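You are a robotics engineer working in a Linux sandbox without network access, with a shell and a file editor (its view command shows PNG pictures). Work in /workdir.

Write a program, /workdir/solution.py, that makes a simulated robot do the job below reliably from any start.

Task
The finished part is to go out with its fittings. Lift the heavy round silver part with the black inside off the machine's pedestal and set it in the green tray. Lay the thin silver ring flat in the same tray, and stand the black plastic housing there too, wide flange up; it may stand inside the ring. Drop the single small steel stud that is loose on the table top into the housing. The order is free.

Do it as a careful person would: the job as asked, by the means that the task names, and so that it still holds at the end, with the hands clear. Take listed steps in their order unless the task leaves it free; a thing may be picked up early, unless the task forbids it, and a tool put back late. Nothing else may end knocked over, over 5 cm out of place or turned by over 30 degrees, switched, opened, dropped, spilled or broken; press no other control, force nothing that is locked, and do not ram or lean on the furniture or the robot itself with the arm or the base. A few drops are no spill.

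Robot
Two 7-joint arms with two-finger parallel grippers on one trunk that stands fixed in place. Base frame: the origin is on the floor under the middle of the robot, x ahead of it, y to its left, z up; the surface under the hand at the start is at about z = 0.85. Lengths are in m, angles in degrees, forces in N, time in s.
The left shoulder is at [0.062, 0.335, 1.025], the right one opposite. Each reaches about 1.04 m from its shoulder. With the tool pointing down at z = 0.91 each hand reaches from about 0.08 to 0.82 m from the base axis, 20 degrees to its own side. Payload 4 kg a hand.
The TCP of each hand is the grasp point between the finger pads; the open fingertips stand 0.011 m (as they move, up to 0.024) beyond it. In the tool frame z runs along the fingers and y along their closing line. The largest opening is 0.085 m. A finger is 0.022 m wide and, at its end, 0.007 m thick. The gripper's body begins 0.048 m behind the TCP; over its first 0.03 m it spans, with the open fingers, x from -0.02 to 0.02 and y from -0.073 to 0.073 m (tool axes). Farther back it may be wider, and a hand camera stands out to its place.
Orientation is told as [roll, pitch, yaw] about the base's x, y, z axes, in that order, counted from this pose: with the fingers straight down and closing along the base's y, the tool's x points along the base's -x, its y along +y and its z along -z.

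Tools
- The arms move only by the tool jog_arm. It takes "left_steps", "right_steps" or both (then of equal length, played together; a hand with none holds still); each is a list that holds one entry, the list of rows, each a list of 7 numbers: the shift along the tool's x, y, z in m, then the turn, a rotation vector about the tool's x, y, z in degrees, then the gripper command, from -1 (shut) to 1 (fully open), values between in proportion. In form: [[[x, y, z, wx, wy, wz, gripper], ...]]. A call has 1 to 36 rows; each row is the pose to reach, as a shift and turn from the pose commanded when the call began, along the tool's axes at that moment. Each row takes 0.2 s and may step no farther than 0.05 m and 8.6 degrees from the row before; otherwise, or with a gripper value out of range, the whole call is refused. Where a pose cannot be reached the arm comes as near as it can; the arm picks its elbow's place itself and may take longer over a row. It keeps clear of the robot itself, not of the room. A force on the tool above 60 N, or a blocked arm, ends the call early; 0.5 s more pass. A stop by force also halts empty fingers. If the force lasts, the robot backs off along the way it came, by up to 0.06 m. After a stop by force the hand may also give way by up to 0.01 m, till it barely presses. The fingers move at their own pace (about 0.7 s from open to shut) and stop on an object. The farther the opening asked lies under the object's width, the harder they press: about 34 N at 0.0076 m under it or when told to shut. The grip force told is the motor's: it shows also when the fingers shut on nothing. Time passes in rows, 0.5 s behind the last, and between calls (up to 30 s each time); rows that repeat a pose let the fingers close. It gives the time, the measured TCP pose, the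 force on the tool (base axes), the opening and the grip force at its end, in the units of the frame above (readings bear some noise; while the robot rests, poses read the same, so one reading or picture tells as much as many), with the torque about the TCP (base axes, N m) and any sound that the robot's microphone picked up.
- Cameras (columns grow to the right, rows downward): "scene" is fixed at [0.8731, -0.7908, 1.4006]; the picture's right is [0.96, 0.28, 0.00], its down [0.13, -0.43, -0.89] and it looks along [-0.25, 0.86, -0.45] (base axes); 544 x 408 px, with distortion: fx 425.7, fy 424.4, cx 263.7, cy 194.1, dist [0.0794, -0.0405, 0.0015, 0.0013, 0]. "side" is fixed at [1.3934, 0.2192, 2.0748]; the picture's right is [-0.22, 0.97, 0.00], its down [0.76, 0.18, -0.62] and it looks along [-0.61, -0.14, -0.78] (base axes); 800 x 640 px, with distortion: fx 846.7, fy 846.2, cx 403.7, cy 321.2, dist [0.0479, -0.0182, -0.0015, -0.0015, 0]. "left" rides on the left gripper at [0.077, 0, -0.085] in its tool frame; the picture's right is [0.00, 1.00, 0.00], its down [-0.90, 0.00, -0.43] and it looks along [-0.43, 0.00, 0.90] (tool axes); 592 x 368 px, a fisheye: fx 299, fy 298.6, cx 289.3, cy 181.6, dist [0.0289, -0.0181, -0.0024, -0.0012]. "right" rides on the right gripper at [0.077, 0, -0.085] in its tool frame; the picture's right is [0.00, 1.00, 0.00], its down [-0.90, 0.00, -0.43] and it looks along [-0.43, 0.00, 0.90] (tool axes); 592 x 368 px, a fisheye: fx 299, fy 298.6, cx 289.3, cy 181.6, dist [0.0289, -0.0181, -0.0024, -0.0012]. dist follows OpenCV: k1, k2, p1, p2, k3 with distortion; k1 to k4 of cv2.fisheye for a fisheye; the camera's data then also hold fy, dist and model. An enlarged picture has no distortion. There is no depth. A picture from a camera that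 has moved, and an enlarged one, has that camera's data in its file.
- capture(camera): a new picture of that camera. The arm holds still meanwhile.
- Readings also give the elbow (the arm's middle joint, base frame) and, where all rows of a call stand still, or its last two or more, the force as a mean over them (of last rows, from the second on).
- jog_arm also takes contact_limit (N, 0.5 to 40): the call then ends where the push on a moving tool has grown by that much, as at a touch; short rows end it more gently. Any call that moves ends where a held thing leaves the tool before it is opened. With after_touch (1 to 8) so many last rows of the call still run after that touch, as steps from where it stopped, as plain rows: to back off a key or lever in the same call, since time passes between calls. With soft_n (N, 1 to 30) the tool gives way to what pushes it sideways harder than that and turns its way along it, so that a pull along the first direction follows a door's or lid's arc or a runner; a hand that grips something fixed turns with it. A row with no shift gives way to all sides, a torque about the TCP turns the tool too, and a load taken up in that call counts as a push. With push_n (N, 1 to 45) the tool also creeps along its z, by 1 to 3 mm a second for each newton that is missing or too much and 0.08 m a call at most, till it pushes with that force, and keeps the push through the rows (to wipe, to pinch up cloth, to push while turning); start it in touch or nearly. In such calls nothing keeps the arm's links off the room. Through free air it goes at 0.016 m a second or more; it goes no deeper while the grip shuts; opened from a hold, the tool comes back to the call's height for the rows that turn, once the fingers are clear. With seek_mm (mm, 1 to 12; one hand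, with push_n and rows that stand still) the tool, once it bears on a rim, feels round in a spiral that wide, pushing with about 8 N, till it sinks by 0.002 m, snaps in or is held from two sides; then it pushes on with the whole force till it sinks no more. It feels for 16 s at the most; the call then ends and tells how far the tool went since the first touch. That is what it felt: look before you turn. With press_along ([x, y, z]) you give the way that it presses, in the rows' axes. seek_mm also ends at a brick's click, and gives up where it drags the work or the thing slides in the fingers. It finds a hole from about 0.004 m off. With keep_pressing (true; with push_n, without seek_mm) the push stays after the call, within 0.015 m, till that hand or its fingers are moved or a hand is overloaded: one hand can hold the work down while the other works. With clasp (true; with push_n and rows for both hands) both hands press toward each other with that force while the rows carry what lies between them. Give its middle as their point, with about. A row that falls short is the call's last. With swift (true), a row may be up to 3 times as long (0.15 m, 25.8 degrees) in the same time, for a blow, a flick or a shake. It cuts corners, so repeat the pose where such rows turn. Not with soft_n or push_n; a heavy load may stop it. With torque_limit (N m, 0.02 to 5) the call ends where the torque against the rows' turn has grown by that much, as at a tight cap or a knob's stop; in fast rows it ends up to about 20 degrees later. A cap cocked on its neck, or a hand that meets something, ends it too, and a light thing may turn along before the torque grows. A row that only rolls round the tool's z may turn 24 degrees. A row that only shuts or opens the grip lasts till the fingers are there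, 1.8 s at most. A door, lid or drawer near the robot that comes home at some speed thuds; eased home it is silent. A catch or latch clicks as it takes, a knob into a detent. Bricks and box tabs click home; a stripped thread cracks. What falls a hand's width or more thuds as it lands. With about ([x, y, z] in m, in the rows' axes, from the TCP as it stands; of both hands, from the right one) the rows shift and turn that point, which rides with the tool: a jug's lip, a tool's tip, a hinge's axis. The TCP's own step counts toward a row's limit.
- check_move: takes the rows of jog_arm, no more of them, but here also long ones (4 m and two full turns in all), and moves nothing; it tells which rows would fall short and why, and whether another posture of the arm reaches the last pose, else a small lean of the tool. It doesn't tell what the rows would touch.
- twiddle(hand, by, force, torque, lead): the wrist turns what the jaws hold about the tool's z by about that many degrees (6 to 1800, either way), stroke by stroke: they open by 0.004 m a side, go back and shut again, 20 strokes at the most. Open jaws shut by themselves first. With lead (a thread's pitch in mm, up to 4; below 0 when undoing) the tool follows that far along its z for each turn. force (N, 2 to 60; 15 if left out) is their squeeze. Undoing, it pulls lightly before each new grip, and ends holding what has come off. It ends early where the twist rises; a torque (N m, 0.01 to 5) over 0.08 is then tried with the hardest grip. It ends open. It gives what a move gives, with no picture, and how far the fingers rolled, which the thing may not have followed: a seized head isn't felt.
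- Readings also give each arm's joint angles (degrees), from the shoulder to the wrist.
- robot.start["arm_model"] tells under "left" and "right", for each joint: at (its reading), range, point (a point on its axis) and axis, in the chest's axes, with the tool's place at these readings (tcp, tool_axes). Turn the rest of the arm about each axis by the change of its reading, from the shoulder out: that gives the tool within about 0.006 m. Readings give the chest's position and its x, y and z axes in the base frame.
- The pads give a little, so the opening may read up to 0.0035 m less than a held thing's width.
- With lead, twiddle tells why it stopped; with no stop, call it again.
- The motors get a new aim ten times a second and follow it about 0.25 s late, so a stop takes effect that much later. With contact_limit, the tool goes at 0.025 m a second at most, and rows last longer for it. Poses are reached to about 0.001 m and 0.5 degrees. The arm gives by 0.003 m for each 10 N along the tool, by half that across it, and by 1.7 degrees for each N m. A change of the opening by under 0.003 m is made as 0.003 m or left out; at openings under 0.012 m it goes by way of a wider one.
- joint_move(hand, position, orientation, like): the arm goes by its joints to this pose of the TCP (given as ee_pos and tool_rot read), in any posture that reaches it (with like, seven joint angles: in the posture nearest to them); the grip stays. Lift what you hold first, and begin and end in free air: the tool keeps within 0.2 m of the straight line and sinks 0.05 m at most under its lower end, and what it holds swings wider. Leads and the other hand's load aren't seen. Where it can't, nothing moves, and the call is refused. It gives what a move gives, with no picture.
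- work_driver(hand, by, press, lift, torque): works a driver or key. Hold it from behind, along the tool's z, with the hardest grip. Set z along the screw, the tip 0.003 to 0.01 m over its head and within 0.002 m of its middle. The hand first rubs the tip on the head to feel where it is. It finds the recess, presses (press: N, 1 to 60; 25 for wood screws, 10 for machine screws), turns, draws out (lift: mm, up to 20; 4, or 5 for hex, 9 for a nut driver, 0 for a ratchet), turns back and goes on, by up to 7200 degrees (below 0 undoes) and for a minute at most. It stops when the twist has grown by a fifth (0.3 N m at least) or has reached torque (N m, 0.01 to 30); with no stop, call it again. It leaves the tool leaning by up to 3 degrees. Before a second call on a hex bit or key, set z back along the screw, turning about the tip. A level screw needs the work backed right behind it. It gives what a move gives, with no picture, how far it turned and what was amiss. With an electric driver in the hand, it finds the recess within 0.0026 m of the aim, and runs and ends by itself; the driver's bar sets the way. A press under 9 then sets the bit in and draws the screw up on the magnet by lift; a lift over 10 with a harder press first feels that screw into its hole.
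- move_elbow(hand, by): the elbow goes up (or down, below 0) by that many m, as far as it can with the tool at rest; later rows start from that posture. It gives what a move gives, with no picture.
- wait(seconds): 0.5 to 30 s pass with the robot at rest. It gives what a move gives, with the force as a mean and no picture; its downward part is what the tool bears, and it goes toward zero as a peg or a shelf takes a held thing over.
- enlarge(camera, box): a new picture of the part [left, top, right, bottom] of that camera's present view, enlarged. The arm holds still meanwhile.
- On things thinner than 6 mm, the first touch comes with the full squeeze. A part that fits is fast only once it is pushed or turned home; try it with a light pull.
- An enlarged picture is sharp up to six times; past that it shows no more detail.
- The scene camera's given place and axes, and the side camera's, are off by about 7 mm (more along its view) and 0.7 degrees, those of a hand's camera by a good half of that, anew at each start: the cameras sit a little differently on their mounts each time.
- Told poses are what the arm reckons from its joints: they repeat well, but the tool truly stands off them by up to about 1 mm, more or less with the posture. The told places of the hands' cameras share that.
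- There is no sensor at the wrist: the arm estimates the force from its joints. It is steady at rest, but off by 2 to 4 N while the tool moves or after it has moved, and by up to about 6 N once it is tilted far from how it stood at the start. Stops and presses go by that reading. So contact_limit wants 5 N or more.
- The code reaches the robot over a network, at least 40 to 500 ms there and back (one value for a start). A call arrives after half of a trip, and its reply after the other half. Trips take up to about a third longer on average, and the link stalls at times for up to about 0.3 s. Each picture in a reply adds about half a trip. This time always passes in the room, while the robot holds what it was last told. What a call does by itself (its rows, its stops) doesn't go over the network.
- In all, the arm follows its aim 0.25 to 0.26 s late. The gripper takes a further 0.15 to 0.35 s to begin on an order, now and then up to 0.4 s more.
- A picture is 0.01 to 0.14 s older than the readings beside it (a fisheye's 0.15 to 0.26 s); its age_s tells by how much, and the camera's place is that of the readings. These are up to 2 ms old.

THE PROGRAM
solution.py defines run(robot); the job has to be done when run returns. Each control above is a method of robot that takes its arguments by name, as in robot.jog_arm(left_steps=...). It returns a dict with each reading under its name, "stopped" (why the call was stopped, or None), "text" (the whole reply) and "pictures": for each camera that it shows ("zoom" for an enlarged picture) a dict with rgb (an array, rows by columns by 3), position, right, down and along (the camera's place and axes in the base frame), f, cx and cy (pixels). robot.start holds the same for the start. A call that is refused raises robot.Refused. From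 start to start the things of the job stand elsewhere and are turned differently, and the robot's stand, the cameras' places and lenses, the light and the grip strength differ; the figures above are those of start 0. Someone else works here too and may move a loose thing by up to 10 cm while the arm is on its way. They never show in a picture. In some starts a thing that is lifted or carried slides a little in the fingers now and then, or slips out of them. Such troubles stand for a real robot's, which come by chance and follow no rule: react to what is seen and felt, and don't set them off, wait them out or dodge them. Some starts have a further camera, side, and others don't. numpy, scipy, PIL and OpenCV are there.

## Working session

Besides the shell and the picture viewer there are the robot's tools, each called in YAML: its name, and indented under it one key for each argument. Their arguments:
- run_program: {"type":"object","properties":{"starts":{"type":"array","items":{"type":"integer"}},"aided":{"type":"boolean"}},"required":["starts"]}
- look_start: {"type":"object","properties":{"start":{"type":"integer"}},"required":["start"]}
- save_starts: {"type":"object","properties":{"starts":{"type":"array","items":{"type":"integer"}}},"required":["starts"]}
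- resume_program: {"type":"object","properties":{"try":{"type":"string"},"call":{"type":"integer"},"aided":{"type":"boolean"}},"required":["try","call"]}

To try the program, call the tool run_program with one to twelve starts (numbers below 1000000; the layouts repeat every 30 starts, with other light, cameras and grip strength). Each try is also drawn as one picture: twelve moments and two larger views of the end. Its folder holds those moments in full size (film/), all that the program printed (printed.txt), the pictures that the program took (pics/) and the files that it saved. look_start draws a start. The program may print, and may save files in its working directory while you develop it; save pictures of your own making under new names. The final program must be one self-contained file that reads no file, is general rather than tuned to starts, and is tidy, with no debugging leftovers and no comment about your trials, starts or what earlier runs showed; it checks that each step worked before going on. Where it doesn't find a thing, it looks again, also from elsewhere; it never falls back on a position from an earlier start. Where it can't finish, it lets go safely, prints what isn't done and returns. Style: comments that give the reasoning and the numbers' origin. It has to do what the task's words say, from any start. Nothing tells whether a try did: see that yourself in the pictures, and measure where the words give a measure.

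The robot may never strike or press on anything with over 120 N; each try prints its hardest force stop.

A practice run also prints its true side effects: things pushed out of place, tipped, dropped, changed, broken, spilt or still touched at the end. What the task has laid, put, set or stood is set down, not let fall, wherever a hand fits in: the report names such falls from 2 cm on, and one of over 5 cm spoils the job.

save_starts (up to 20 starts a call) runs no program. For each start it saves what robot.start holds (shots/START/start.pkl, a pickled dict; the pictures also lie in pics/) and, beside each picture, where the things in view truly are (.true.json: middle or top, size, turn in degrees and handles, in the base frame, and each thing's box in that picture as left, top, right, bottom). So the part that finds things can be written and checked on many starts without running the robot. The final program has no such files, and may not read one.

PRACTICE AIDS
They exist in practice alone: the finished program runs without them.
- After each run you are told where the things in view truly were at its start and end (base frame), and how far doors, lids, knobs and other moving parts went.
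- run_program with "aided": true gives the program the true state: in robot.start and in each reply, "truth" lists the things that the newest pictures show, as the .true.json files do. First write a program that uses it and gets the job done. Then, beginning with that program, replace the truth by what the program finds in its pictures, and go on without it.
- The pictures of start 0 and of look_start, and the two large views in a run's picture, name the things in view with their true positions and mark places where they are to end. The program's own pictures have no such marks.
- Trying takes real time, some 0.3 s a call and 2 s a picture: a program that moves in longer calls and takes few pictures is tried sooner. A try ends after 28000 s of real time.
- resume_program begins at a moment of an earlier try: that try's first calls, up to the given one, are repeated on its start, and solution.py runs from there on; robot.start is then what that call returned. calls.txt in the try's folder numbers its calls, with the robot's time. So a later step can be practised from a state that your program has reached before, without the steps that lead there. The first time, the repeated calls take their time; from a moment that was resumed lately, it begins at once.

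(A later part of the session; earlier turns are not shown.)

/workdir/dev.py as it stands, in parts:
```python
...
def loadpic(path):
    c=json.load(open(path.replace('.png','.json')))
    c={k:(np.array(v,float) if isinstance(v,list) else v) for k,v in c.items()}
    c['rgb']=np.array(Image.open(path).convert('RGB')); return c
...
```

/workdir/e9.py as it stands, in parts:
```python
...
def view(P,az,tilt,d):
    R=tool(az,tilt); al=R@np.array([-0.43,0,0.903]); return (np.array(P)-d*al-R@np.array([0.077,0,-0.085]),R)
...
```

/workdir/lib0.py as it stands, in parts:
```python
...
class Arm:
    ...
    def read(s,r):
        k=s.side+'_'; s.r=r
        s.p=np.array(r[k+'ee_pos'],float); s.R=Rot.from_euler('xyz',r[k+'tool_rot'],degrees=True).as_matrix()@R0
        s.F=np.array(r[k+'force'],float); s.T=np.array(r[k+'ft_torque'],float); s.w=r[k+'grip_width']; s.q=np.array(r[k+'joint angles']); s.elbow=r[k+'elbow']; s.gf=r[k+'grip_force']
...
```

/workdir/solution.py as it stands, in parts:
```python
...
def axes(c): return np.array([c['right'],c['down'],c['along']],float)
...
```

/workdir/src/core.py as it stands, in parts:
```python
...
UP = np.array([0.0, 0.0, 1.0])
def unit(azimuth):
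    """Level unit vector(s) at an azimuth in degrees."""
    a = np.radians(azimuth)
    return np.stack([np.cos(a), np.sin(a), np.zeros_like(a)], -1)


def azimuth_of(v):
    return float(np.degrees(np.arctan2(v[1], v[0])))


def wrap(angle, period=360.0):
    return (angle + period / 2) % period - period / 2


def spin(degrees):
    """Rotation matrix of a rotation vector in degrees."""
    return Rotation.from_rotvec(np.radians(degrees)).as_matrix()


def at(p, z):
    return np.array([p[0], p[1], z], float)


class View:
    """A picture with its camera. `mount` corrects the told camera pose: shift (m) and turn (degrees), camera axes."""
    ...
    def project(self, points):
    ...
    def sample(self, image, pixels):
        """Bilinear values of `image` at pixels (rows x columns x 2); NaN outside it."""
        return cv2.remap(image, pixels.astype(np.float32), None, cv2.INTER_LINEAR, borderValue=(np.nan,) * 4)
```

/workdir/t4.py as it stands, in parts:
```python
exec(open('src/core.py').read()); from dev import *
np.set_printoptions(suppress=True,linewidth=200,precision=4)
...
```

View /workdir/v/a.png

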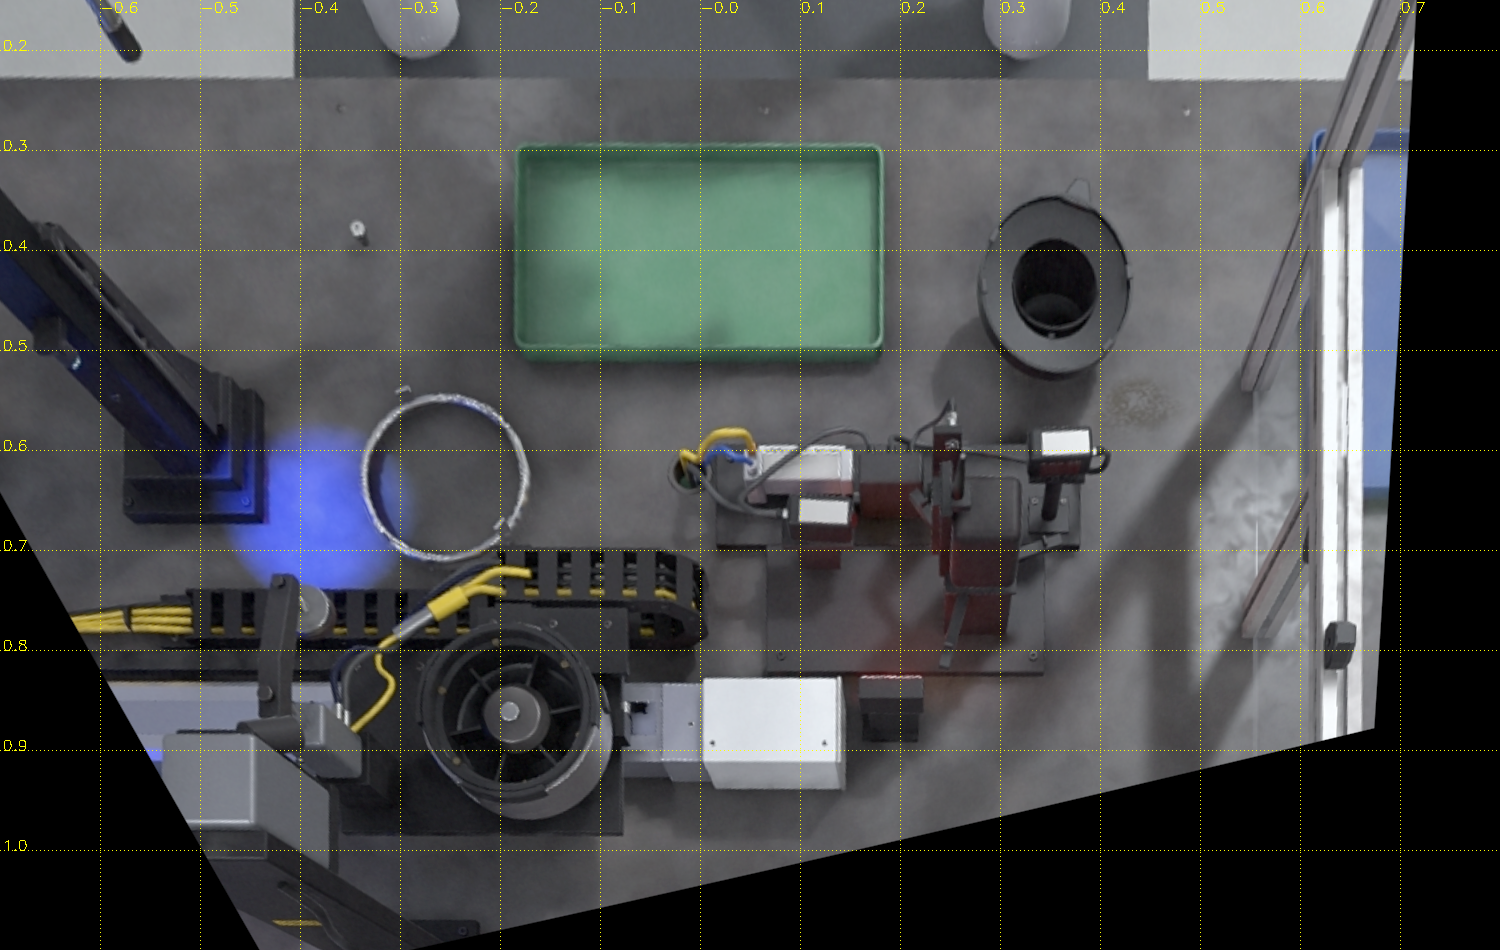

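```bash
cd /workdir && cat e5.py; echo ------; cut -c1-230 runs/010_start10/printed.txt | head -60; echo -----; cut -c1-230 runs/012_start17/printed.txt | head -40; cat cap.py
```

```text
def run(robot):
    np.set_printoptions(precision=4,suppress=True)
    R=Arm(robot,'right')
    C=np.array([0.930,-0.135,0])
    R.go(([0.4,-0.1,1.15],tool(90)),([0.45,-0.1,1.15],tool(0,10)),([0.70,-0.1,1.12],tool(0,50)))
    R.jaws(0.032)
    def tr():
        r=robot.capture(camera='right'); t=[t for t in r.get('truth',[]) if t['name']=='round part']; print([(x['centre'],x['tilt'],x['yaw'],x['foot_top_z']) for x in t]); return t[0]
    az,t=-12,44
    u=np.array([np.cos(np.radians(az)),np.sin(np.radians(az)),0]); v=np.array([u[1],-u[0],0])
    p=C-0.006*u+0.0645*v
    R.go((p+[0,0,1.07],tool(az,t))); R.go((p+[0,0,1.04],tool(az,t))); R.show('above')
    R.go((p+[0,0,0.975],tool(az,t)),step=0.003,contact_limit=8); R.show('touch')
    R.go((R.p+[0,0,0.001],None))
    R.jaws(0); R.show('grip'); tr()
    R.go((R.p+[0,0,0.012],None),step=0.004); R.show('pull')
    for k in range(11):
        R.go((R.p+[-0.02,0,0.002],None),step=0.005); R.show('drag'); tr()
    robot.enlarge(camera='side',box=[127, 380, 347, 600])
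    robot.enlarge(camera='scene',box=[300,150,500,350])
    R.go((R.p+[-0.1,0,0.02],None),step=0.01); R.read(robot.wait(seconds=1)); R.show('drag'); tr()
    robot.enlarge(camera='side',box=[127, 440, 347, 620])
------
near 15.9 p [ 0.8644 -0.1475  1.0605] e [-0.  0.  0.] r [0.3, 51.8, 168.2] F [-0.6  2.2  1.6] w 0.0296 0.1 q [ 34.  48.  29.  56.  10.  35. -41.] el [ 0.32 -0.16  1.3 ] 
elbow 20.3 p [ 0.8646 -0.1479  1.0599] e [-0. -0. -0.] r [0.3, 51.9, 168.3] F [-1.7 -1.3 -1. ] w 0.0296 0.0 q [ 49.  71. 101.  57. -80.  57.   0.] el [ 0.33 -0.04  1.15] 
t_joint angles: [48.8, 71.3, 101.2, 57.1, -79.5, 57.2, 0.0]
right_elbow: [0.3331, -0.037, 1.1529]
chest position: [-0.0, 0.0001, 1.0246]
chest axes: [[1.0, 0.0, 0.0], [0.0, 1.0, 0.0], [0.0, 0.0, 1.0]]
above 22.6 p [ 0.9632 -0.1483  1.0502] e [-1. -1.  0.] r [-0.1, 52.3, 167.9] F [ 0.4  0.8 -0.4] w 0.0296 0.1 q [ 22.  72. 106.   2. -78.  63. -33.] el [ 0.44 -0.2   1.15] 
touch 27.1 p [ 0.9639 -0.1485  1.0114] e [0. 0. 0.] r [-0.3, 51.9, 167.7] F [-1.6 -0.3  1. ] w 0.0296 0.0 q [ 28.  78. 110.  19. -86.  60. -24.] el [ 0.43 -0.15  1.11] 18 (right hand): the force on the tool changed by as mu
grip 30.2 p [ 0.9645 -0.1499  1.0136] e [ 1. -1.  1.] r [-0.6, 51.8, 167.6] F [ 0.  -2.5  1.7] w 0.0212 36.9 q [ 28.  77. 110.  19. -86.  60. -24.] el [ 0.43 -0.15  1.11] 
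      [([0.98, -0.084, 0.992], 0, -90.0, [0.962, 1.022])]
pull 32.3 p [ 0.963  -0.1469  1.0144] e [-1.  2. -8.] r [0.3, 51.2, 168.4] F [-1.3 -0.3 -2.7] w 0.0204 36.9 q [ 27.  77. 110.  15. -85.  61. -26.] el [ 0.43 -0.16  1.12] 
drag 34.3 p [ 0.9468 -0.1474  1.0194] e [ 3.  1. -7.] r [0.1, 52.1, 167.2] F [10.2  3.6 -5.4] w 0.0192 36.6 q [ 34.  78. 110.  29. -86.  60. -19.] el [ 0.41 -0.11  1.11] 
drag 36.2 p [ 0.9252 -0.1476  1.0223] e [ 1.  1. -9.] r [1.0, 51.7, 168.8] F [-1.4  0.1 -9. ] w 0.0192 36.7 q [ 38.  78. 108.  39. -86.  60. -11.] el [ 0.39 -0.09  1.11] 
      [([0.949, -0.082, 0.997], 5, -95.0, [0.96, 1.035])]
drag 38.8 p [ 0.9051 -0.1478  1.0294] e [ 1.  1. -5.] r [1.0, 51.9, 168.8] F [ 1.1  0.9 -9. ] w 0.0192 36.5 q [ 42.  78. 110.  47. -88.  61.  -6.] el [ 0.38 -0.06  1.11] 
drag 40.9 p [ 0.8845 -0.1477  1.038 ] e [ 1.  1. -3.] r [1.2, 51.9, 169.1] F [ -0.7   0.1 -12.2] w 0.0196 36.8 q [ 46.  77. 109.  53. -88.  61.  -2.] el [ 0.36 -0.05  1.11] 
      [([0.908, -0.085, 1.004], 9, -95.0, [0.957, 1.051])]
drag 43.8 p [ 0.864  -0.148   1.0482] e [ 0.  1. -2.] r [0.1, 52.0, 168.2] F [ -2.5  -0.9 -10.6] w 0.02 36.5 q [ 48.  77. 110.  59. -90.  62.   1.] el [ 0.34 -0.03  1.12] 
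drag 45.8 p [ 0.8441 -0.1482  1.0588] e [ 0.  0. -1.] r [0.0, 51.9, 168.4] F [ -1.5  -1.1 -10.6] w 0.02 36.6 q [ 51.  76. 111.  63. -89.  63.   4.] el [ 0.33 -0.02  1.12] 
      [([0.865, -0.089, 1.008], 21, -93.0, [0.946, 1.07])]
drag 48.4 p [ 0.8245 -0.1478  1.0602] e [ 1.  1. -3.] r [1.2, 51.7, 169.0] F [  2.2  -0.1 -13.7] w 0.02 36.9 q [ 54.  75. 111.  67. -88.  63.   6.] el [ 0.31 -0.01  1.13] 
drag 51.2 p [ 0.8039 -0.1479  1.0638] e [0. 1. 0.] r [0.3, 52.0, 168.3] F [ -0.6  -0.2 -13. ] w 0.02 36.7 q [ 57.  75. 112.  73. -89.  64.   9.] el [0.3  0.   1.13] 
      [([0.828, -0.09, 1.011], 23, -95.0, [0.945, 1.077])]
drag 53.8 p [ 0.7843 -0.1475  1.064 ] e [0. 1. 0.] r [0.3, 52.1, 168.3] F [ -0.6   2.3 -13.9] w 0.02 36.5 q [ 60.  75. 113.  77. -89.  64.  11.] el [0.28 0.01 1.13] 
drag 56.4 p [ 0.7649 -0.1484  1.0632] e [ 1.  0. -0.] r [0.2, 52.1, 168.2] F [  0.6   1.4 -13.8] w 0.02 37.0 q [ 62.  75. 113.  81. -88.  63.  14.] el [0.26 0.02 1.13] 
      [([0.789, -0.091, 1.01], 23, -95.0, [0.944, 1.076])]
drag 59.0 p [ 0.7445 -0.1479  1.0633] e [ 1.  1. -0.] r [0.2, 52.1, 168.2] F [ -0.9   0.4 -14.5] w 0.02 36.6 q [ 65.  74. 113.  85. -88.  63.  15.] el [0.24 0.03 1.13] 
drag 60.9 p [ 0.7241 -0.1481  1.0631] e [ 0.  0. -1.] r [0.1, 52.1, 168.2] F [ -0.3  -0.4 -13.3] w 0.02 36.7 q [ 67.  75. 115.  89. -89.  64.  17.] el [0.23 0.04 1.13] 
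      [([0.749, -0.09, 1.01], 23, -95.0, [0.944, 1.076])]
wait 67.5 p [ 0.7244 -0.1482  1.0632] e [ 1.  0. -0.] r [0.1, 52.1, 168.2] F [  0.   -0.5 -13.4] w 0.02 36.5 q [ 67.  75. 115.  89. -89.  64.  17.] el [0.23 0.04 1.13] 
      [([0.749, -0.09, 1.01], 23, -95.0, [0.944, 1.076])]
-----
above 21.6 p [ 0.924  -0.1327  1.0301] e [-0.  1.  0.] r [0.3, 45.0, 172.4] F [-0.4  0.   1.7] w 0.0692 0.0 q [ 31.  73. 102.  24. -83.  67. -14.] el [ 0.41 -0.13  1.14] 
touch 24.8 p [ 0.9243 -0.1328  1.0101] e [0. 0. 0.] r [0.2, 44.9, 172.3] F [0.3 0.4 2.3] w 0.0692 0.0 q [ 33.  74. 100.  28. -83.  65. -12.] el [ 0.41 -0.12  1.13] 11 (right hand): the force on the tool changed by as mu
grip 27.1 p [ 0.9243 -0.1353  1.0118] e [ 0. -3.  2.] r [0.4, 45.1, 172.1] F [-2.6 -1.4  4.3] w 0.0612 21.7 q [ 33.  74. 100.  28. -82.  65. -12.] el [ 0.41 -0.12  1.13] 
([0.931, -0.134, 0.992], 0, -90.0, [0.962, 1.022])
pull 29.3 p [ 0.9241 -0.1334  1.0121] e [-0. -1. -8.] r [0.4, 44.7, 172.4] F [-2.2 -1.8 -3.5] w 0.0612 21.3 q [ 32.  74. 100.  27. -82.  65. -12.] el [ 0.41 -0.12  1.14] 
drag 31.0 p [ 0.9047 -0.1352  1.0157] e [ 0.  1. -8.] r [-0.1, 44.6, 171.9] F [-0.4  2.4 -3.5] w 0.0612 21.9 q [ 37.  73.  99.  37. -82.  64.  -6.] el [ 0.39 -0.1   1.14] 
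     ([0.912, -0.134, 0.996], 4, -89.0, [0.96, 1.031])
drag 33.3 p [ 0.8847 -0.1381  1.0168] e [  0.   1. -11.] r [0.5, 44.4, 172.3] F [ 0.5  0.9 -7.8] w 0.0612 21.8 q [ 41.  73. 101.  45. -84.  65.  -1.] el [ 0.37 -0.07  1.14] 
     ([0.892, -0.137, 0.996], 5, -89.0, [0.959, 1.033])
drag 35.6 p [ 0.8646 -0.1399  1.0172] e [  0.   2. -12.] r [0.9, 44.3, 172.7] F [  2.2   1.1 -10.3] w 0.0612 21.5 q [ 45.  73. 100.  52. -84.  64.   3.] el [ 0.36 -0.06  1.15] 
     ([0.872, -0.14, 0.997], 5, -89.0, [0.959, 1.034])
drag 38.7 p [ 0.8446 -0.1459  1.0291] e [ 0. -1. -0.] r [0.2, 44.7, 172.2] F [  0.    0.9 -10.6] w 0.0612 21.9 q [ 48.  71. 100.  59. -83.  64.   7.] el [ 0.34 -0.04  1.16] 
     ([0.852, -0.144, 1.009], 5, -89.0, [0.971, 1.046])
drag 41.0 p [ 0.8239 -0.148   1.0415] e [-0. -0.  0.] r [0.2, 44.7, 172.2] F [  1.9   1.2 -10.6] w 0.0612 21.1 q [ 51.  70. 102.  63. -84.  65.  10.] el [ 0.32 -0.03  1.16] 
     ([0.831, -0.147, 1.021], 5, -89.0, [0.984, 1.059])
drag 43.5 p [ 0.8044 -0.1513  1.052 ] e [ 0. -0.  0.] r [0.1, 44.7, 172.1] F [  0.4   0.8 -10.2] w 0.0612 21.7 q [ 53.  68. 103.  68. -83.  66.  12.] el [ 0.31 -0.02  1.17] 
     ([0.812, -0.15, 1.032], 5, -89.0, [0.994, 1.069])
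drag 46.5 p [ 0.784  -0.154   1.0524] e [-0. -0.  1.] r [0.1, 44.8, 172.1] F [ -0.1  -0.2 -10.3] w 0.0612 21.6 q [ 56.  68. 103.  73. -83.  65.  15.] el [ 0.29 -0.01  1.18] 
     ([0.791, -0.152, 1.032], 5, -89.0, [0.995, 1.069])
drag 48.8 p [ 0.764  -0.1566  1.0519] e [-0.  0.  0.] r [0.1, 44.8, 172.2] F [-0.2  1.8 -9.2] w 0.0612 21.6 q [ 59.  67. 104.  78. -82.  64.  18.] el [ 0.27 -0.    1.18] 
     ([0.772, -0.155, 1.032], 5, -89.0, [0.994, 1.069])
drag 51.1 p [ 0.7438 -0.1596  1.0516] e [-0.  0. -0.] r [0.1, 44.8, 172.1] F [ 1.4  0.7 -9.1] w 0.0612 22.0 q [ 62.  67. 106.  82. -83.  65.  20.] el [0.26 0.01 1.18] 
     ([0.751, -0.158, 1.031], 5, -89.0, [0.994, 1.069])
([0.592, -0.077, 0.902], 6, -89.0, [0.863, 0.94])
low 60.1 p [ 0.5846 -0.0791  0.9216] e [0. 0. 2.] r [-0.6, 45.1, 171.4] F [-0.5  0.9 -5.7] w 0.0612 21.7 q [ 80.  43.  59. 111. -22.  10. -29.] el [ 0.12 -0.04  1.33] 
az -19 tau 40 u 0 w 0.069: corner 1.0076 1.0105 width 0.0573 0.0 0.0 tilt 10 10 dyaw 0.0 slid -8 -8 [0.592, -0.079, 0.893]
az -19 tau 45 u 0 w 0.069: corner 1.0093 1.0127 width 0.0559 0.0 0.0 tilt 9 9 dyaw 0.0 slid -5 -6 [0.593, -0.081, 0.892]
az -19 tau 45 u -0.004 w 0.069: corner 1.0108 1.0119 width 0.0552 0.032 0.0 tilt 9 9 dyaw 0.0 slid -6 -7 [0.592, -0.082, 0.892]
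az -19 tau 45 u 0.004 w 0.069: corner 1.0088 1.0120 width 0.0564 0.0455 0.0 tilt 9 9 dyaw 1.0 slid -4 -4 [0.592, -0.083, 0.892]
az -19 tau 50 u 0 w 0.069: corner 1.0121 1.0207 width 0.0336 0.0 0.0 tilt 8 8 dyaw 1.0 slid -10 -11 [0.592, -0.085, 0.892]
az -19 tau 50 u 0.004 w 0.069: corner 1.0092 1.0199 width 0.0329 0.0 0.0 tilt 0 0 dyaw 0.0 slid -17 -17 [0.592, -0.088, 0.891]
az -5 tau 47 u 0 w 0.069: corner 0.9899 0.9914 width 0.0616 0.0612 0.0612 tilt 0 0 dyaw 1.0 slid 0 -1 [0.592, -0.095, 0.88]
az 0 tau 47 u 0 w 0.069: corner 0.9902 0.9916 width 0.0621 0.0621 0.0621 tilt 1 1 dyaw 0.0 slid 0 -0 [0.593, -0.092, 0.88]
az 11 tau 50 u 0 w 0.069: corner 0.9937 0.9953 width 0.0612 0.0612 0.0612 tilt 2 3 dyaw -1.0 slid -1 0 [0.592, -0.09, 0.88]
az 5 tau 54 u 0 w 0.069: corner 0.9947 0.9985 width 0.058 0.0012 0.0 tilt 0 0 dyaw 0.0 slid -18 -19 [0.592, -0.09, 0.88]
import numpy as np
from lib0 import tool
S=np.array([0.0625,-0.335,1.025]); L1,L2,L3=0.4208,0.3143,0.3095
def cap(tcp,R,com,sw):
    w=tcp-L3*R[:,2]; d=np.linalg.norm(w-S)
    if d>0.732: return None
    n=(w-S)/d; a=(L1*L1-L2*L2+d*d)/(2*d); h=np.sqrt(L1*L1-a*a)
    up=np.array([0,0,1.])-n[2]*n; up/=np.linalg.norm(up); left=np.cross(up,n)
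    el=S+a*n+h*(np.cos(np.radians(sw))*up+np.sin(np.radians(sw))*left)
    u1=(el-S)/L1;u2=(w-el)/L2; e=np.r_[u1[:2],0]; e/=np.linalg.norm(e)
    own=9.81*(2.049*u1+0.907*u2+0.294*R[:,2])@e
    return (32-own)/((com-S)@e),el,np.degrees(np.arccos(u2@R[:,2])),d
if __name__=='__main__':
  for cx,cy in ((0.93,-0.135),(0.98,-0.085)):
    for al in (-10,-20,-30):
        for t in (35,40,45,50,55,60):
            out=''
            for s in (0,0.03,0.06,0.09,0.12):
                a=np.radians(al); u=np.array([np.cos(a),np.sin(a),0]); v=np.array([u[1],-u[0],0])
                c=np.array([cx-s,cy,1.0]); g=c+0.0645*v-0.006*u+[0,0,0.012]
                r=[cap(g,tool(al,t),c,sw) for sw in range(0,100,10)]
                if r[0] is None: out+='        -        '; continue
                k=int(np.argmax([x[0] for x in r])); out+=f' {r[0][0]:4.1f}/{r[4][0]:4.1f}/{r[k][0]:4.1f}@{k*10:2d}'
            print(cx,cy,al,t,out)
```

```bash
cd /workdir && cat > t5.py <<'EOF'
exec(open('src/core.py').read()); from dev import *
M=np.array([0.0018,0.0038,0.0027,-0.05,0.2972,0.2527])
C=np.array([0.930,-0.1345,0])
rows=[]
for n in ('021','024'):
  V=View(loadpic(f'runs/005_start0/pics/{n}_zoom.png'),M)
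  for z,r0,r1 in ((1.022,0.085,0.05),(1.0137,0.075,0.05),(1.017,0.015,0.0),(1.003,0.04,0.02)):
    a=np.arange(0,360,0.25); r=np.arange(r0,r1,-0.00025)
    P=C+r[:,None,None]*unit(a)[None]+z*UP
    im=np.nan_to_num(V.sample(V.rgb,V.project(P))); im=(255*(im/255)**0.55).astype(np.uint8)
    im[::20,::8]=(255,0,0); im[:,::120]=(0,255,0); cv2.putText(im,f'{z} {r0}',(2,12),0,0.45,(255,255,0)); rows.append(im); rows.append(im[:4]*0)
Image.fromarray(np.vstack(rows)).save('v/a.png')
EOF
python3 t5.py
```

```text
(no output)
```

View /workdir/v/a.png

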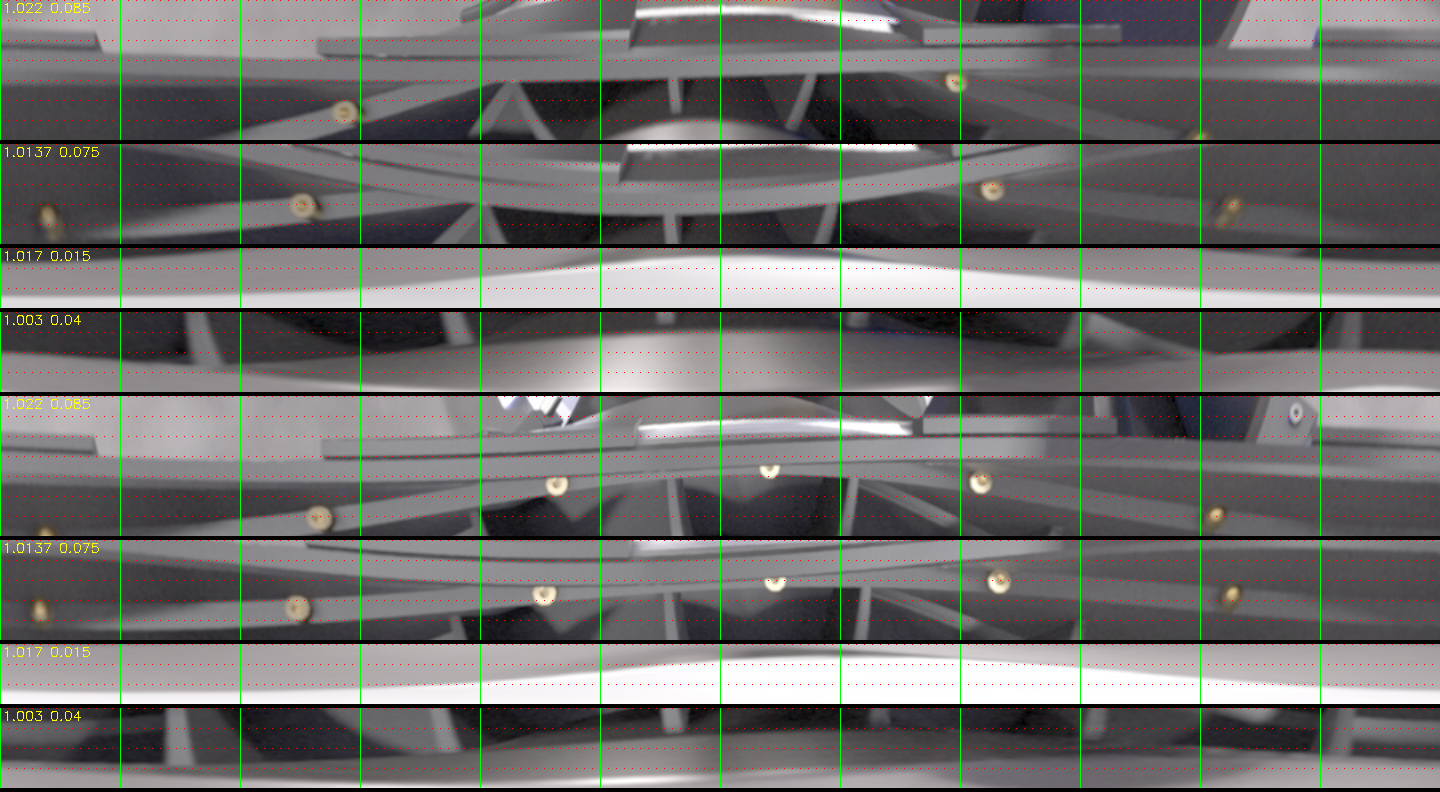

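```bash
cd /workdir && cat > src/arm.py <<'EOF'


# ---------------------------------------------------------------------------------------------------- arms

TOOL_DOWN = np.diag([-1.0, 1.0, -1.0])      # tool axes at the orientation [0, 0, 0]
CAMERA_AT = np.array([0.077, 0.0, -0.085])  # hand camera in tool axes
CAMERA_SLANT = 25.5                         # degrees that it looks toward the fingers
FULL_OPENING = 0.085


def tool(azimuth, lean=0.0, toward=None):
    """Tool axes with the camera on the side `azimuth` and the fingers leaned from straight down toward `toward`."""
    toward = azimuth if toward is None else toward
    return spin(lean * unit(toward - 90)) @ spin((azimuth - 180) * UP) @ TOOL_DOWN


def fingertip(opening):
    """How far the fingertips stand beyond the TCP. They swing on 57 mm links: 11 mm when open, 24 mm when shut."""
    return np.sqrt(0.0569 ** 2 - (opening / 2 - 0.0054) ** 2) - 0.0321


class Arm:
    """One arm, moved by poses in the base frame, with its hand camera."""

    def __init__(self, robot, side):
        self.robot, self.side = robot, side
        # The last joint lets the camera's side sweep one turn, which lies about this azimuth.
        self.mid_roll = 40.0 if side == "right" else 320.0
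        self.mount = np.zeros(6)
        self.opening = FULL_OPENING
        self.read(robot.start)
        self.aim = self.position, self.axes

    def read(self, reply):
        self.position = np.array(reply[self.side + "_ee_pos"], float)
        self.axes = Rotation.from_euler("xyz", reply[self.side + "_tool_rot"], degrees=True).as_matrix() @ TOOL_DOWN
        self.width = float(reply[self.side + "_grip_width"])
        self.force = np.array(reply[self.side + "_force"], float)
        self.reply = reply

    def lean_and_roll(self, axes):
        """Split an orientation into the fingers' lean (rotation vector) and the camera's side (azimuth)."""
        pivot = np.cross(-UP, axes[:, 2])
        lean = pivot / max(np.linalg.norm(pivot), 1e-9) * np.degrees(np.arccos(np.clip(-axes[2, 2], -1, 1)))
        return lean, self.mid_roll + wrap(azimuth_of(spin(-lean) @ axes[:, 0]) - self.mid_roll)

    def move(self, *waypoints, step=0.04, turn=7.5, touch=None):
        """Go straight through (position, axes) waypoints, None keeping either. False if stopped or out of reach."""
        poses, (p0, axes0) = [], self.aim
        for p1, axes1 in waypoints:
            p1 = p0 if p1 is None else np.array(p1, float)
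            axes1 = axes0 if axes1 is None else axes1
            (lean0, roll0), (lean1, roll1) = self.lean_and_roll(axes0), self.lean_and_roll(axes1)
            angle = np.linalg.norm(lean1 - lean0) + abs(roll1 - roll0)
            count = int(np.ceil(max(np.linalg.norm(p1 - p0) / step, angle / turn, 1)))
            poses += [(p0 + s * (p1 - p0), spin(lean0 + s * (lean1 - lean0)) @ tool(roll0 + s * (roll1 - roll0)))
                      for s in np.arange(1, count + 1) / count]
            p0, axes0 = p1, axes1
        # 22 rows of 7.5 degrees stay under half a turn, beyond which a rotation vector would flip.
        return all(self.play(poses[i:i + 22], touch) for i in range(0, len(poses), 22))

    def play(self, poses, touch=None):
        p0, axes0 = self.aim
        grip = float(np.clip(2 * self.opening / FULL_OPENING - 1, -1, 1))
        rows = [[*(axes0.T @ (p - p0)).tolist(),
                 *Rotation.from_matrix(axes0.T @ axes).as_rotvec(degrees=True).tolist(), grip] for p, axes in poses]
        limit = {} if touch is None else {"contact_limit": touch}
        reply = self.robot.jog_arm(**{self.side + "_steps": [rows]}, **limit)
        self.read(reply)
        # After a stop or a row out of reach the robot counts on from where the tool is, not from the row.
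        if reply["stopped"] or "out of reach" in reply["text"]:
            self.aim = self.position, self.axes
            return not reply["stopped"] and np.linalg.norm(self.position - poses[-1][0]) < 0.003
        self.aim = poses[-1]
        return True

    def jaws(self, opening):
        self.opening = opening
        self.play([self.aim] * 3)

    def swing_elbow(self, by):
        self.read(self.robot.move_elbow(hand=self.side, by=by))

    def look(self):
        """A picture once the arm is still: it is 0.2 s older than the pose it is labelled with."""
        self.read(self.robot.wait(seconds=0.5))
        return View(self.robot.capture(camera=self.side)["pictures"][self.side], self.mount)

    def zoom(self, view, point, radius):
        """The ball about `point`, enlarged from the present view."""
        reach = view.focal[0] * radius / np.linalg.norm(point - view.position)
        size = np.array(view.rgb.shape[1::-1]) - 1
        middle = np.clip(view.project(point), 20, size - 20)
        box = np.r_[np.maximum(middle - reach, 0), np.minimum(middle + reach, size)]
        return View(self.robot.enlarge(camera=self.side, box=[int(b) for b in box])["pictures"]["zoom"], self.mount)


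def camera_pose(point, distance, axes, above=8.0):
    """Hand pose that shows `point` at that distance, `above` degrees over the picture's middle, clear of the fingers."""
    angle = np.radians(CAMERA_SLANT - above)
    return point - axes @ (CAMERA_AT + distance * np.array([-np.sin(angle), 0, np.cos(angle)])), axes
EOF
cat > e12.py <<'EOF'
def thing(robot,name,cam):
    r=robot.capture(camera=cam); t=[t for t in r.get('truth',[]) if t['name']==name and 'centre' in t]; return t[0] if t else None
def brief(t): return t and (t['centre'],t['tilt'],t['yaw'])
def show(A,tag): print(tag,A.reply['time_s'],A.position,((A.position-A.aim[0])*1000).round(0),A.reply[A.side+'_tool_rot'],A.force,A.width,A.reply[A.side+'_joint angles'],A.reply[A.side+'_elbow'],(A.reply['stopped'] or '')[15:60],'OOR' if 'out of reach' in A.reply['text'] else '')
def run(robot):
    np.set_printoptions(precision=4,suppress=True,linewidth=200)
    R=Arm(robot,'right'); L=Arm(robot,'left')
    T={t['name']:t for t in robot.start['truth'] if 'centre' in t}
    tray=at(T['outfeed tray']['centre'],0.874)
    L.move(([0.33,0.40,1.2],None))
    for az,lean,dy,d in ((180,8,-0.02,0.34),(90,5,-0.12,0.17),(0,15,0.03,0.34)):
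        R.move(camera_pose(tray+[0,dy,0],d,tool(az,lean))); R.look(); show(R,'cal')
    S=at(T['spare stud']['centre'],0.86)
    for az,d in ((90,0.22),(180,0.28)):
        R.move(camera_pose(S,d,tool(az))); R.zoom(R.look(),S,0.03); show(R,'stud')
    R.move(([0.42,-0.1,1.12],tool(90)))
    C=at(T['round part']['centre'],0)
    R.move(([0.45,-0.1,1.12],tool(0,10)),([0.70,C[1]+0.02,1.10],tool(-5,50)))
    R.zoom(R.look(),at(C,1.01),0.1)
    R.move((C+[-0.11,0,1.08],tool(-5,47))); R.zoom(R.look(),at(C,1.01),0.1); show(R,'look')
    R.jaws(0.069); R.swing_elbow(-0.17); show(R,'elbow')
    R.move((C+[-0.06,0,1.07],tool(-5,47))); R.zoom(R.look(),at(C,1.01),0.1); show(R,'look')
    p=C-0.0064*unit(-5)
    R.move((p+[0,0,1.045],None)); R.zoom(R.look(),at(C,1.01),0.09); show(R,'above')
    R.move((p+[0,0,0.995],None),step=0.003,touch=8); show(R,'touch')
    R.jaws(0); show(R,'grip'); z0=R.position[2]
    R.move((R.aim[0]+[0,0,0.010],None),step=0.004)
    for k in range(9):
        R.move(([R.aim[0][0]-0.02,R.aim[0][1]-0.002,min(R.position[2]+0.012,z0+0.03)],None),step=0.006); show(R,'drag')
        print('    ',brief(thing(robot,'round part','right')))
    R.zoom(R.look(),R.position,0.09)
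    R.swing_elbow(0.17)
    d=np.array([0.62,C[1]-0.09,0])+p-C
    R.move((at(d,R.aim[0][2]),None),(at(d,z0-0.09),None),step=0.012); show(R,'low')
    R.move((at(d,z0-0.114),None),step=0.003,touch=20); show(R,'down'); R.jaws(0.072); R.move((R.aim[0]+[0,0,0.06],None))
    t=thing(robot,'round part','right'); print(brief(t)); C=at(t['centre'],0)
    for az,lean,tw in ((0,30,0),(90,20,0),(180,25,0)):
        R.move(camera_pose(at(C,0.9),0.24,tool(az,lean,tw))); R.zoom(R.look(),at(C,0.9),0.1); show(R,'look')
    for da,w in ((0,0.072),(0,0.078),(6,0.075),(0,0.068)):
        t=thing(robot,'round part','right'); C=at(t['centre'],0); az=t['yaw']+90+11+60+90+da
        R.jaws(w); R.move((at(C,0.945),tool(az))); R.zoom(R.look(),at(C,0.9),0.09)
        R.move((at(C,0.92),None)); R.move((at(C,0.87),None),step=0.003,touch=8); show(R,'touch'); R.move((R.aim[0]+[0,0,0.002],None))
        R.jaws(0); show(R,'grip'); p0=R.aim[0]; R.move((p0+[0,0,0.035],None),step=0.008); show(R,'lift'); print(brief(thing(robot,'round part','right')))
        R.play([(R.aim[0]+[-0.02*(k%4<2),0,-0.01*(k%2==0)],R.aim[1]) for k in range(8)]); print(brief(thing(robot,'round part','right')))
        R.zoom(R.look(),R.position,0.09)
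        R.move((p0,None),step=0.008); R.jaws(w); R.move((at(p0,0.945),None)); print(brief(thing(robot,'round part','right')))
EOF
cat > mk.sh <<'EOF'
#!/bin/bash
cat "$@" > solution.py
EOF
./mk.sh src/core.py src/arm.py e12.py; python3 -c "
exec(open('solution.py').read())
import lib0
print(np.abs(tool(30,40)-lib0.tool(30,40)).max(), [round(fingertip(w),4) for w in (0,0.01,0.04,0.06,0.085)])"
```

```text
2.220446049250313e-16 [np.float64(0.0245), np.float64(0.0248), np.float64(0.0229), np.float64(0.0192), np.float64(0.011)]
```

run_program:
  starts: [4]
  aided: true

```text
start 4: the program ran to its end; ended at 192 s after 164 calls; force stops 0; side effects: none; picture: runs/017_start4/film.png
truly, at the start (base frame, m): round part middle [0.93, -0.135, 0.992], turned -90.0 degrees; outfeed tray top [0.408, 0.0, 0.854], turned -90.0 degrees; bezel ring middle [0.647, -0.072, 0.865], turned -7.0 degrees; plastic housing middle [0.345, 0.314, 0.9], turned -172.0 degrees; spare stud middle [0.3, -0.283, 0.86], turned 157.0 degrees; outfeed tray middle [0.408, 0.0, 0.862], turned -90.0 degrees
truly, at the end (base frame, m): round part middle [0.632, -0.214, 0.888], turned -90.0 degrees; outfeed tray top [0.408, 0.0, 0.854], turned -90.0 degrees; bezel ring middle [0.647, -0.072, 0.865], turned -7.0 degrees; plastic housing middle [0.345, 0.314, 0.9], turned -172.0 degrees; spare stud middle [0.3, -0.283, 0.86], turned 157.0 degrees; twelfth chain link middle [0.774, -0.215, 0.861], turned to -0.0 degrees (shut -4.0, open 46.0); last chain link middle [0.774, -0.245, 0.861], turned to -0.0 degrees (shut -4.0, open 46.0); eleventh chain link middle [0.774, -0.185, 0.861], turned to -0.0 degrees (shut -4.0, open 46.0); tenth chain link middle [0.774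, -0.155, 0.861], turned to 0.0 degrees (shut -4.0, open 46.0); ninth chain link middle [0.774, -0.125, 0.861], turned to 0.0 degrees (shut -4.0, open 46.0); eighth chain link middle [0.774, -0.095, 0.861], turned to 0.0 degrees (shut -4.0, open 46.0); first chain link middle [0.774, -0.065, 0.933], turned to 2.6 degrees (shut -4.0, open 46.0); seventh chain link middle [0.774, -0.065, 0.861], turned to -0.0 degrees (shut -4.0, open 46.0); second chain link middle [0.774, -0.035, 0.933], turned to -3.8 degrees (shut -4.0, open 46.0); sixth chain link middle [0.774, -0.035, 0.861], turned to 44.6 degrees (shut -4.0, open 46.0); third chain link middle [0.774, -0.01, 0.923], turned to 45.4 degrees (shut -4.0, open 46.0)
truly, parts that move: second chain link turns from -4 (shut) to 46 (open) degrees: -1.7 at the start, -3.8 to -1.7 on the way, -3.8 at the end; first chain link turns from -4 (shut) to 46 (open) degrees: 1.5 at the start, 1.5 to 2.6 on the way, 2.6 at the end; third chain link turns from -4 (shut) to 46 (open) degrees: 44.4 at the start, 44.4 to 45.4 on the way, 45.4 at the end; fourth chain link turns from -4 (shut) to 46 (open) degrees: 45.6 at the start, 45.6 to 45.6 on the way, 45.6 at the end; fifth chain link turns from -4 (shut) to 46 (open) degrees: 45.6 at the start, 45.6 to 45.6 on the way, 45.6 at the end; sixth chain link turns from -4 (shut) to 46 (open) degrees: 44.5 at the start, 44.5 to 44.6 on the way, 44.6 at the end; seventh chain link turns from -4 (shut) to 46 (open) degrees: -0 at the start, -0 to -0 on the way, -0 at the end; eighth chain link turns from -4 (shut) to 46 (open) degrees: 0 at the start, 0 to 0 on the way, 0 at the end
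18 [21.9, 43.9, 22.0, 71.2, -16.1, 67.4, 162.4] [0.3339, -0.2261, 1.326] 10 (right hand): the force on the tool change 
grip 112.6 [ 0.6275 -0.2262  0.8998] [-1. -3.  1.] [0.0, -0.5, -18.3] [-1.6 -3.   0.4] 0.0627 [21.7, 43.7, 22.0, 71.0, -16.0, 67.8, 162.4] [0.3339, -0.227, 1.3269]  
lift 114.2 [ 0.6282 -0.2238  0.9331] [ 0. -0. -1.] [-0.1, -0.4, -18.3] [  0.3  -1.  -15.6] 0.0627 [21.5, 42.0, 21.8, 67.6, -14.8, 72.7, 161.1] [0.3259, -0.2309, 1.3359]  
([0.628, -0.221, 0.921], 6, -89.0)
([0.627, -0.221, 0.922], 6, -89.0)
([0.628, -0.221, 0.888], 6, -89.0)
touch 132.5 [ 0.6284 -0.2209  0.8965] [0. 0. 0.] [0.4, 0.0, -18.2] [ 0.1 -1.3  0.6] 0.0779 [21.5, 44.2, 21.5, 70.5, -16.4, 68.0, 162.3] [0.337, -0.227, 1.3252] 11 (right hand): the force on the tool change 
grip 135.9 [ 0.6274 -0.2229  0.8981] [-1. -2. -0.] [0.0, 0.2, -18.4] [-0.1 -1.6 -1. ] 0.0627 [21.4, 44.2, 21.5, 70.2, -16.0, 68.6, 162.0] [0.3371, -0.2278, 1.3249]  
lift 138.3 [ 0.6284 -0.2215  0.9329] [ 0. -1. -1.] [-0.1, 0.3, -18.4] [  1.3  -0.2 -13.3] 0.0627 [21.1, 42.5, 21.2, 66.5, -14.8, 73.9, 160.8] [0.3291, -0.2321, 1.3328]  
([0.629, -0.219, 0.923], 6, -89.0)
([0.628, -0.219, 0.921], 5, -89.0)
([0.63, -0.219, 0.888], 6, -89.0)
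touch 154.9 [ 0.63   -0.2199  0.8966] [0. 0. 0.] [0.0, 0.1, -11.7] [ 1.9 -1.6 -0.4] 0.0749 [20.6, 44.5, 19.6, 69.5, -14.6, 68.5, 167.4] [0.3388, -0.2307, 1.324] 11 (right hand): the force on the tool change 
grip 157.8 [ 0.6294 -0.2208  0.8989] [-1. -1.  0.] [-0.4, 0.1, -12.2] [ 2.4 -2.9  0.8] 0.0623 [20.8, 44.4, 19.7, 69.4, -14.3, 68.9, 166.8] [0.338, -0.23, 1.3242]  
lift 160.2 [ 0.6296 -0.2191  0.9327] [-0.  1. -1.] [-0.4, 0.3, -12.2] [  2.   -0.7 -13.2] 0.0619 [20.5, 42.7, 19.4, 65.8, -13.2, 74.0, 165.6] [0.3311, -0.235, 1.332]  
([0.63, -0.217, 0.921], 4, -90.0)
([0.631, -0.217, 0.92], 4, -90.0)
([0.631, -0.217, 0.888], 6, -90.0)
touch 177.8 [ 0.6312 -0.2172  0.8978] [0. 0. 0.] [-0.3, 0.2, -19.2] [ 1.1 -1.1  0.3] 0.0684 [20.8, 44.8, 19.5, 68.7, -14.4, 69.2, 159.4] [0.34, -0.2301, 1.3219] 11 (right hand): the force on the tool change 
grip 180.5 [ 0.6304 -0.2186  0.8996] [-1. -1. -0.] [-0.4, 0.2, -19.3] [ 2.  -2.6 -0.9] 0.0627 [20.8, 44.5, 19.5, 68.7, -14.2, 69.4, 159.3] [0.3392, -0.2301, 1.3231]  
lift 182.8 [ 0.63   -0.2167  0.9336] [-1.  1. -1.] [-0.5, 0.4, -19.4] [  1.1  -2.4 -15.9] 0.0627 [20.5, 42.9, 19.2, 65.3, -13.2, 74.4, 158.1] [0.332, -0.234, 1.3322]  
([0.631, -0.215, 0.922], 6, -90.0)
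([0.631, -0.215, 0.922], 6, -90.0)
([0.632, -0.214, 0.888], 6, -90.0)
```

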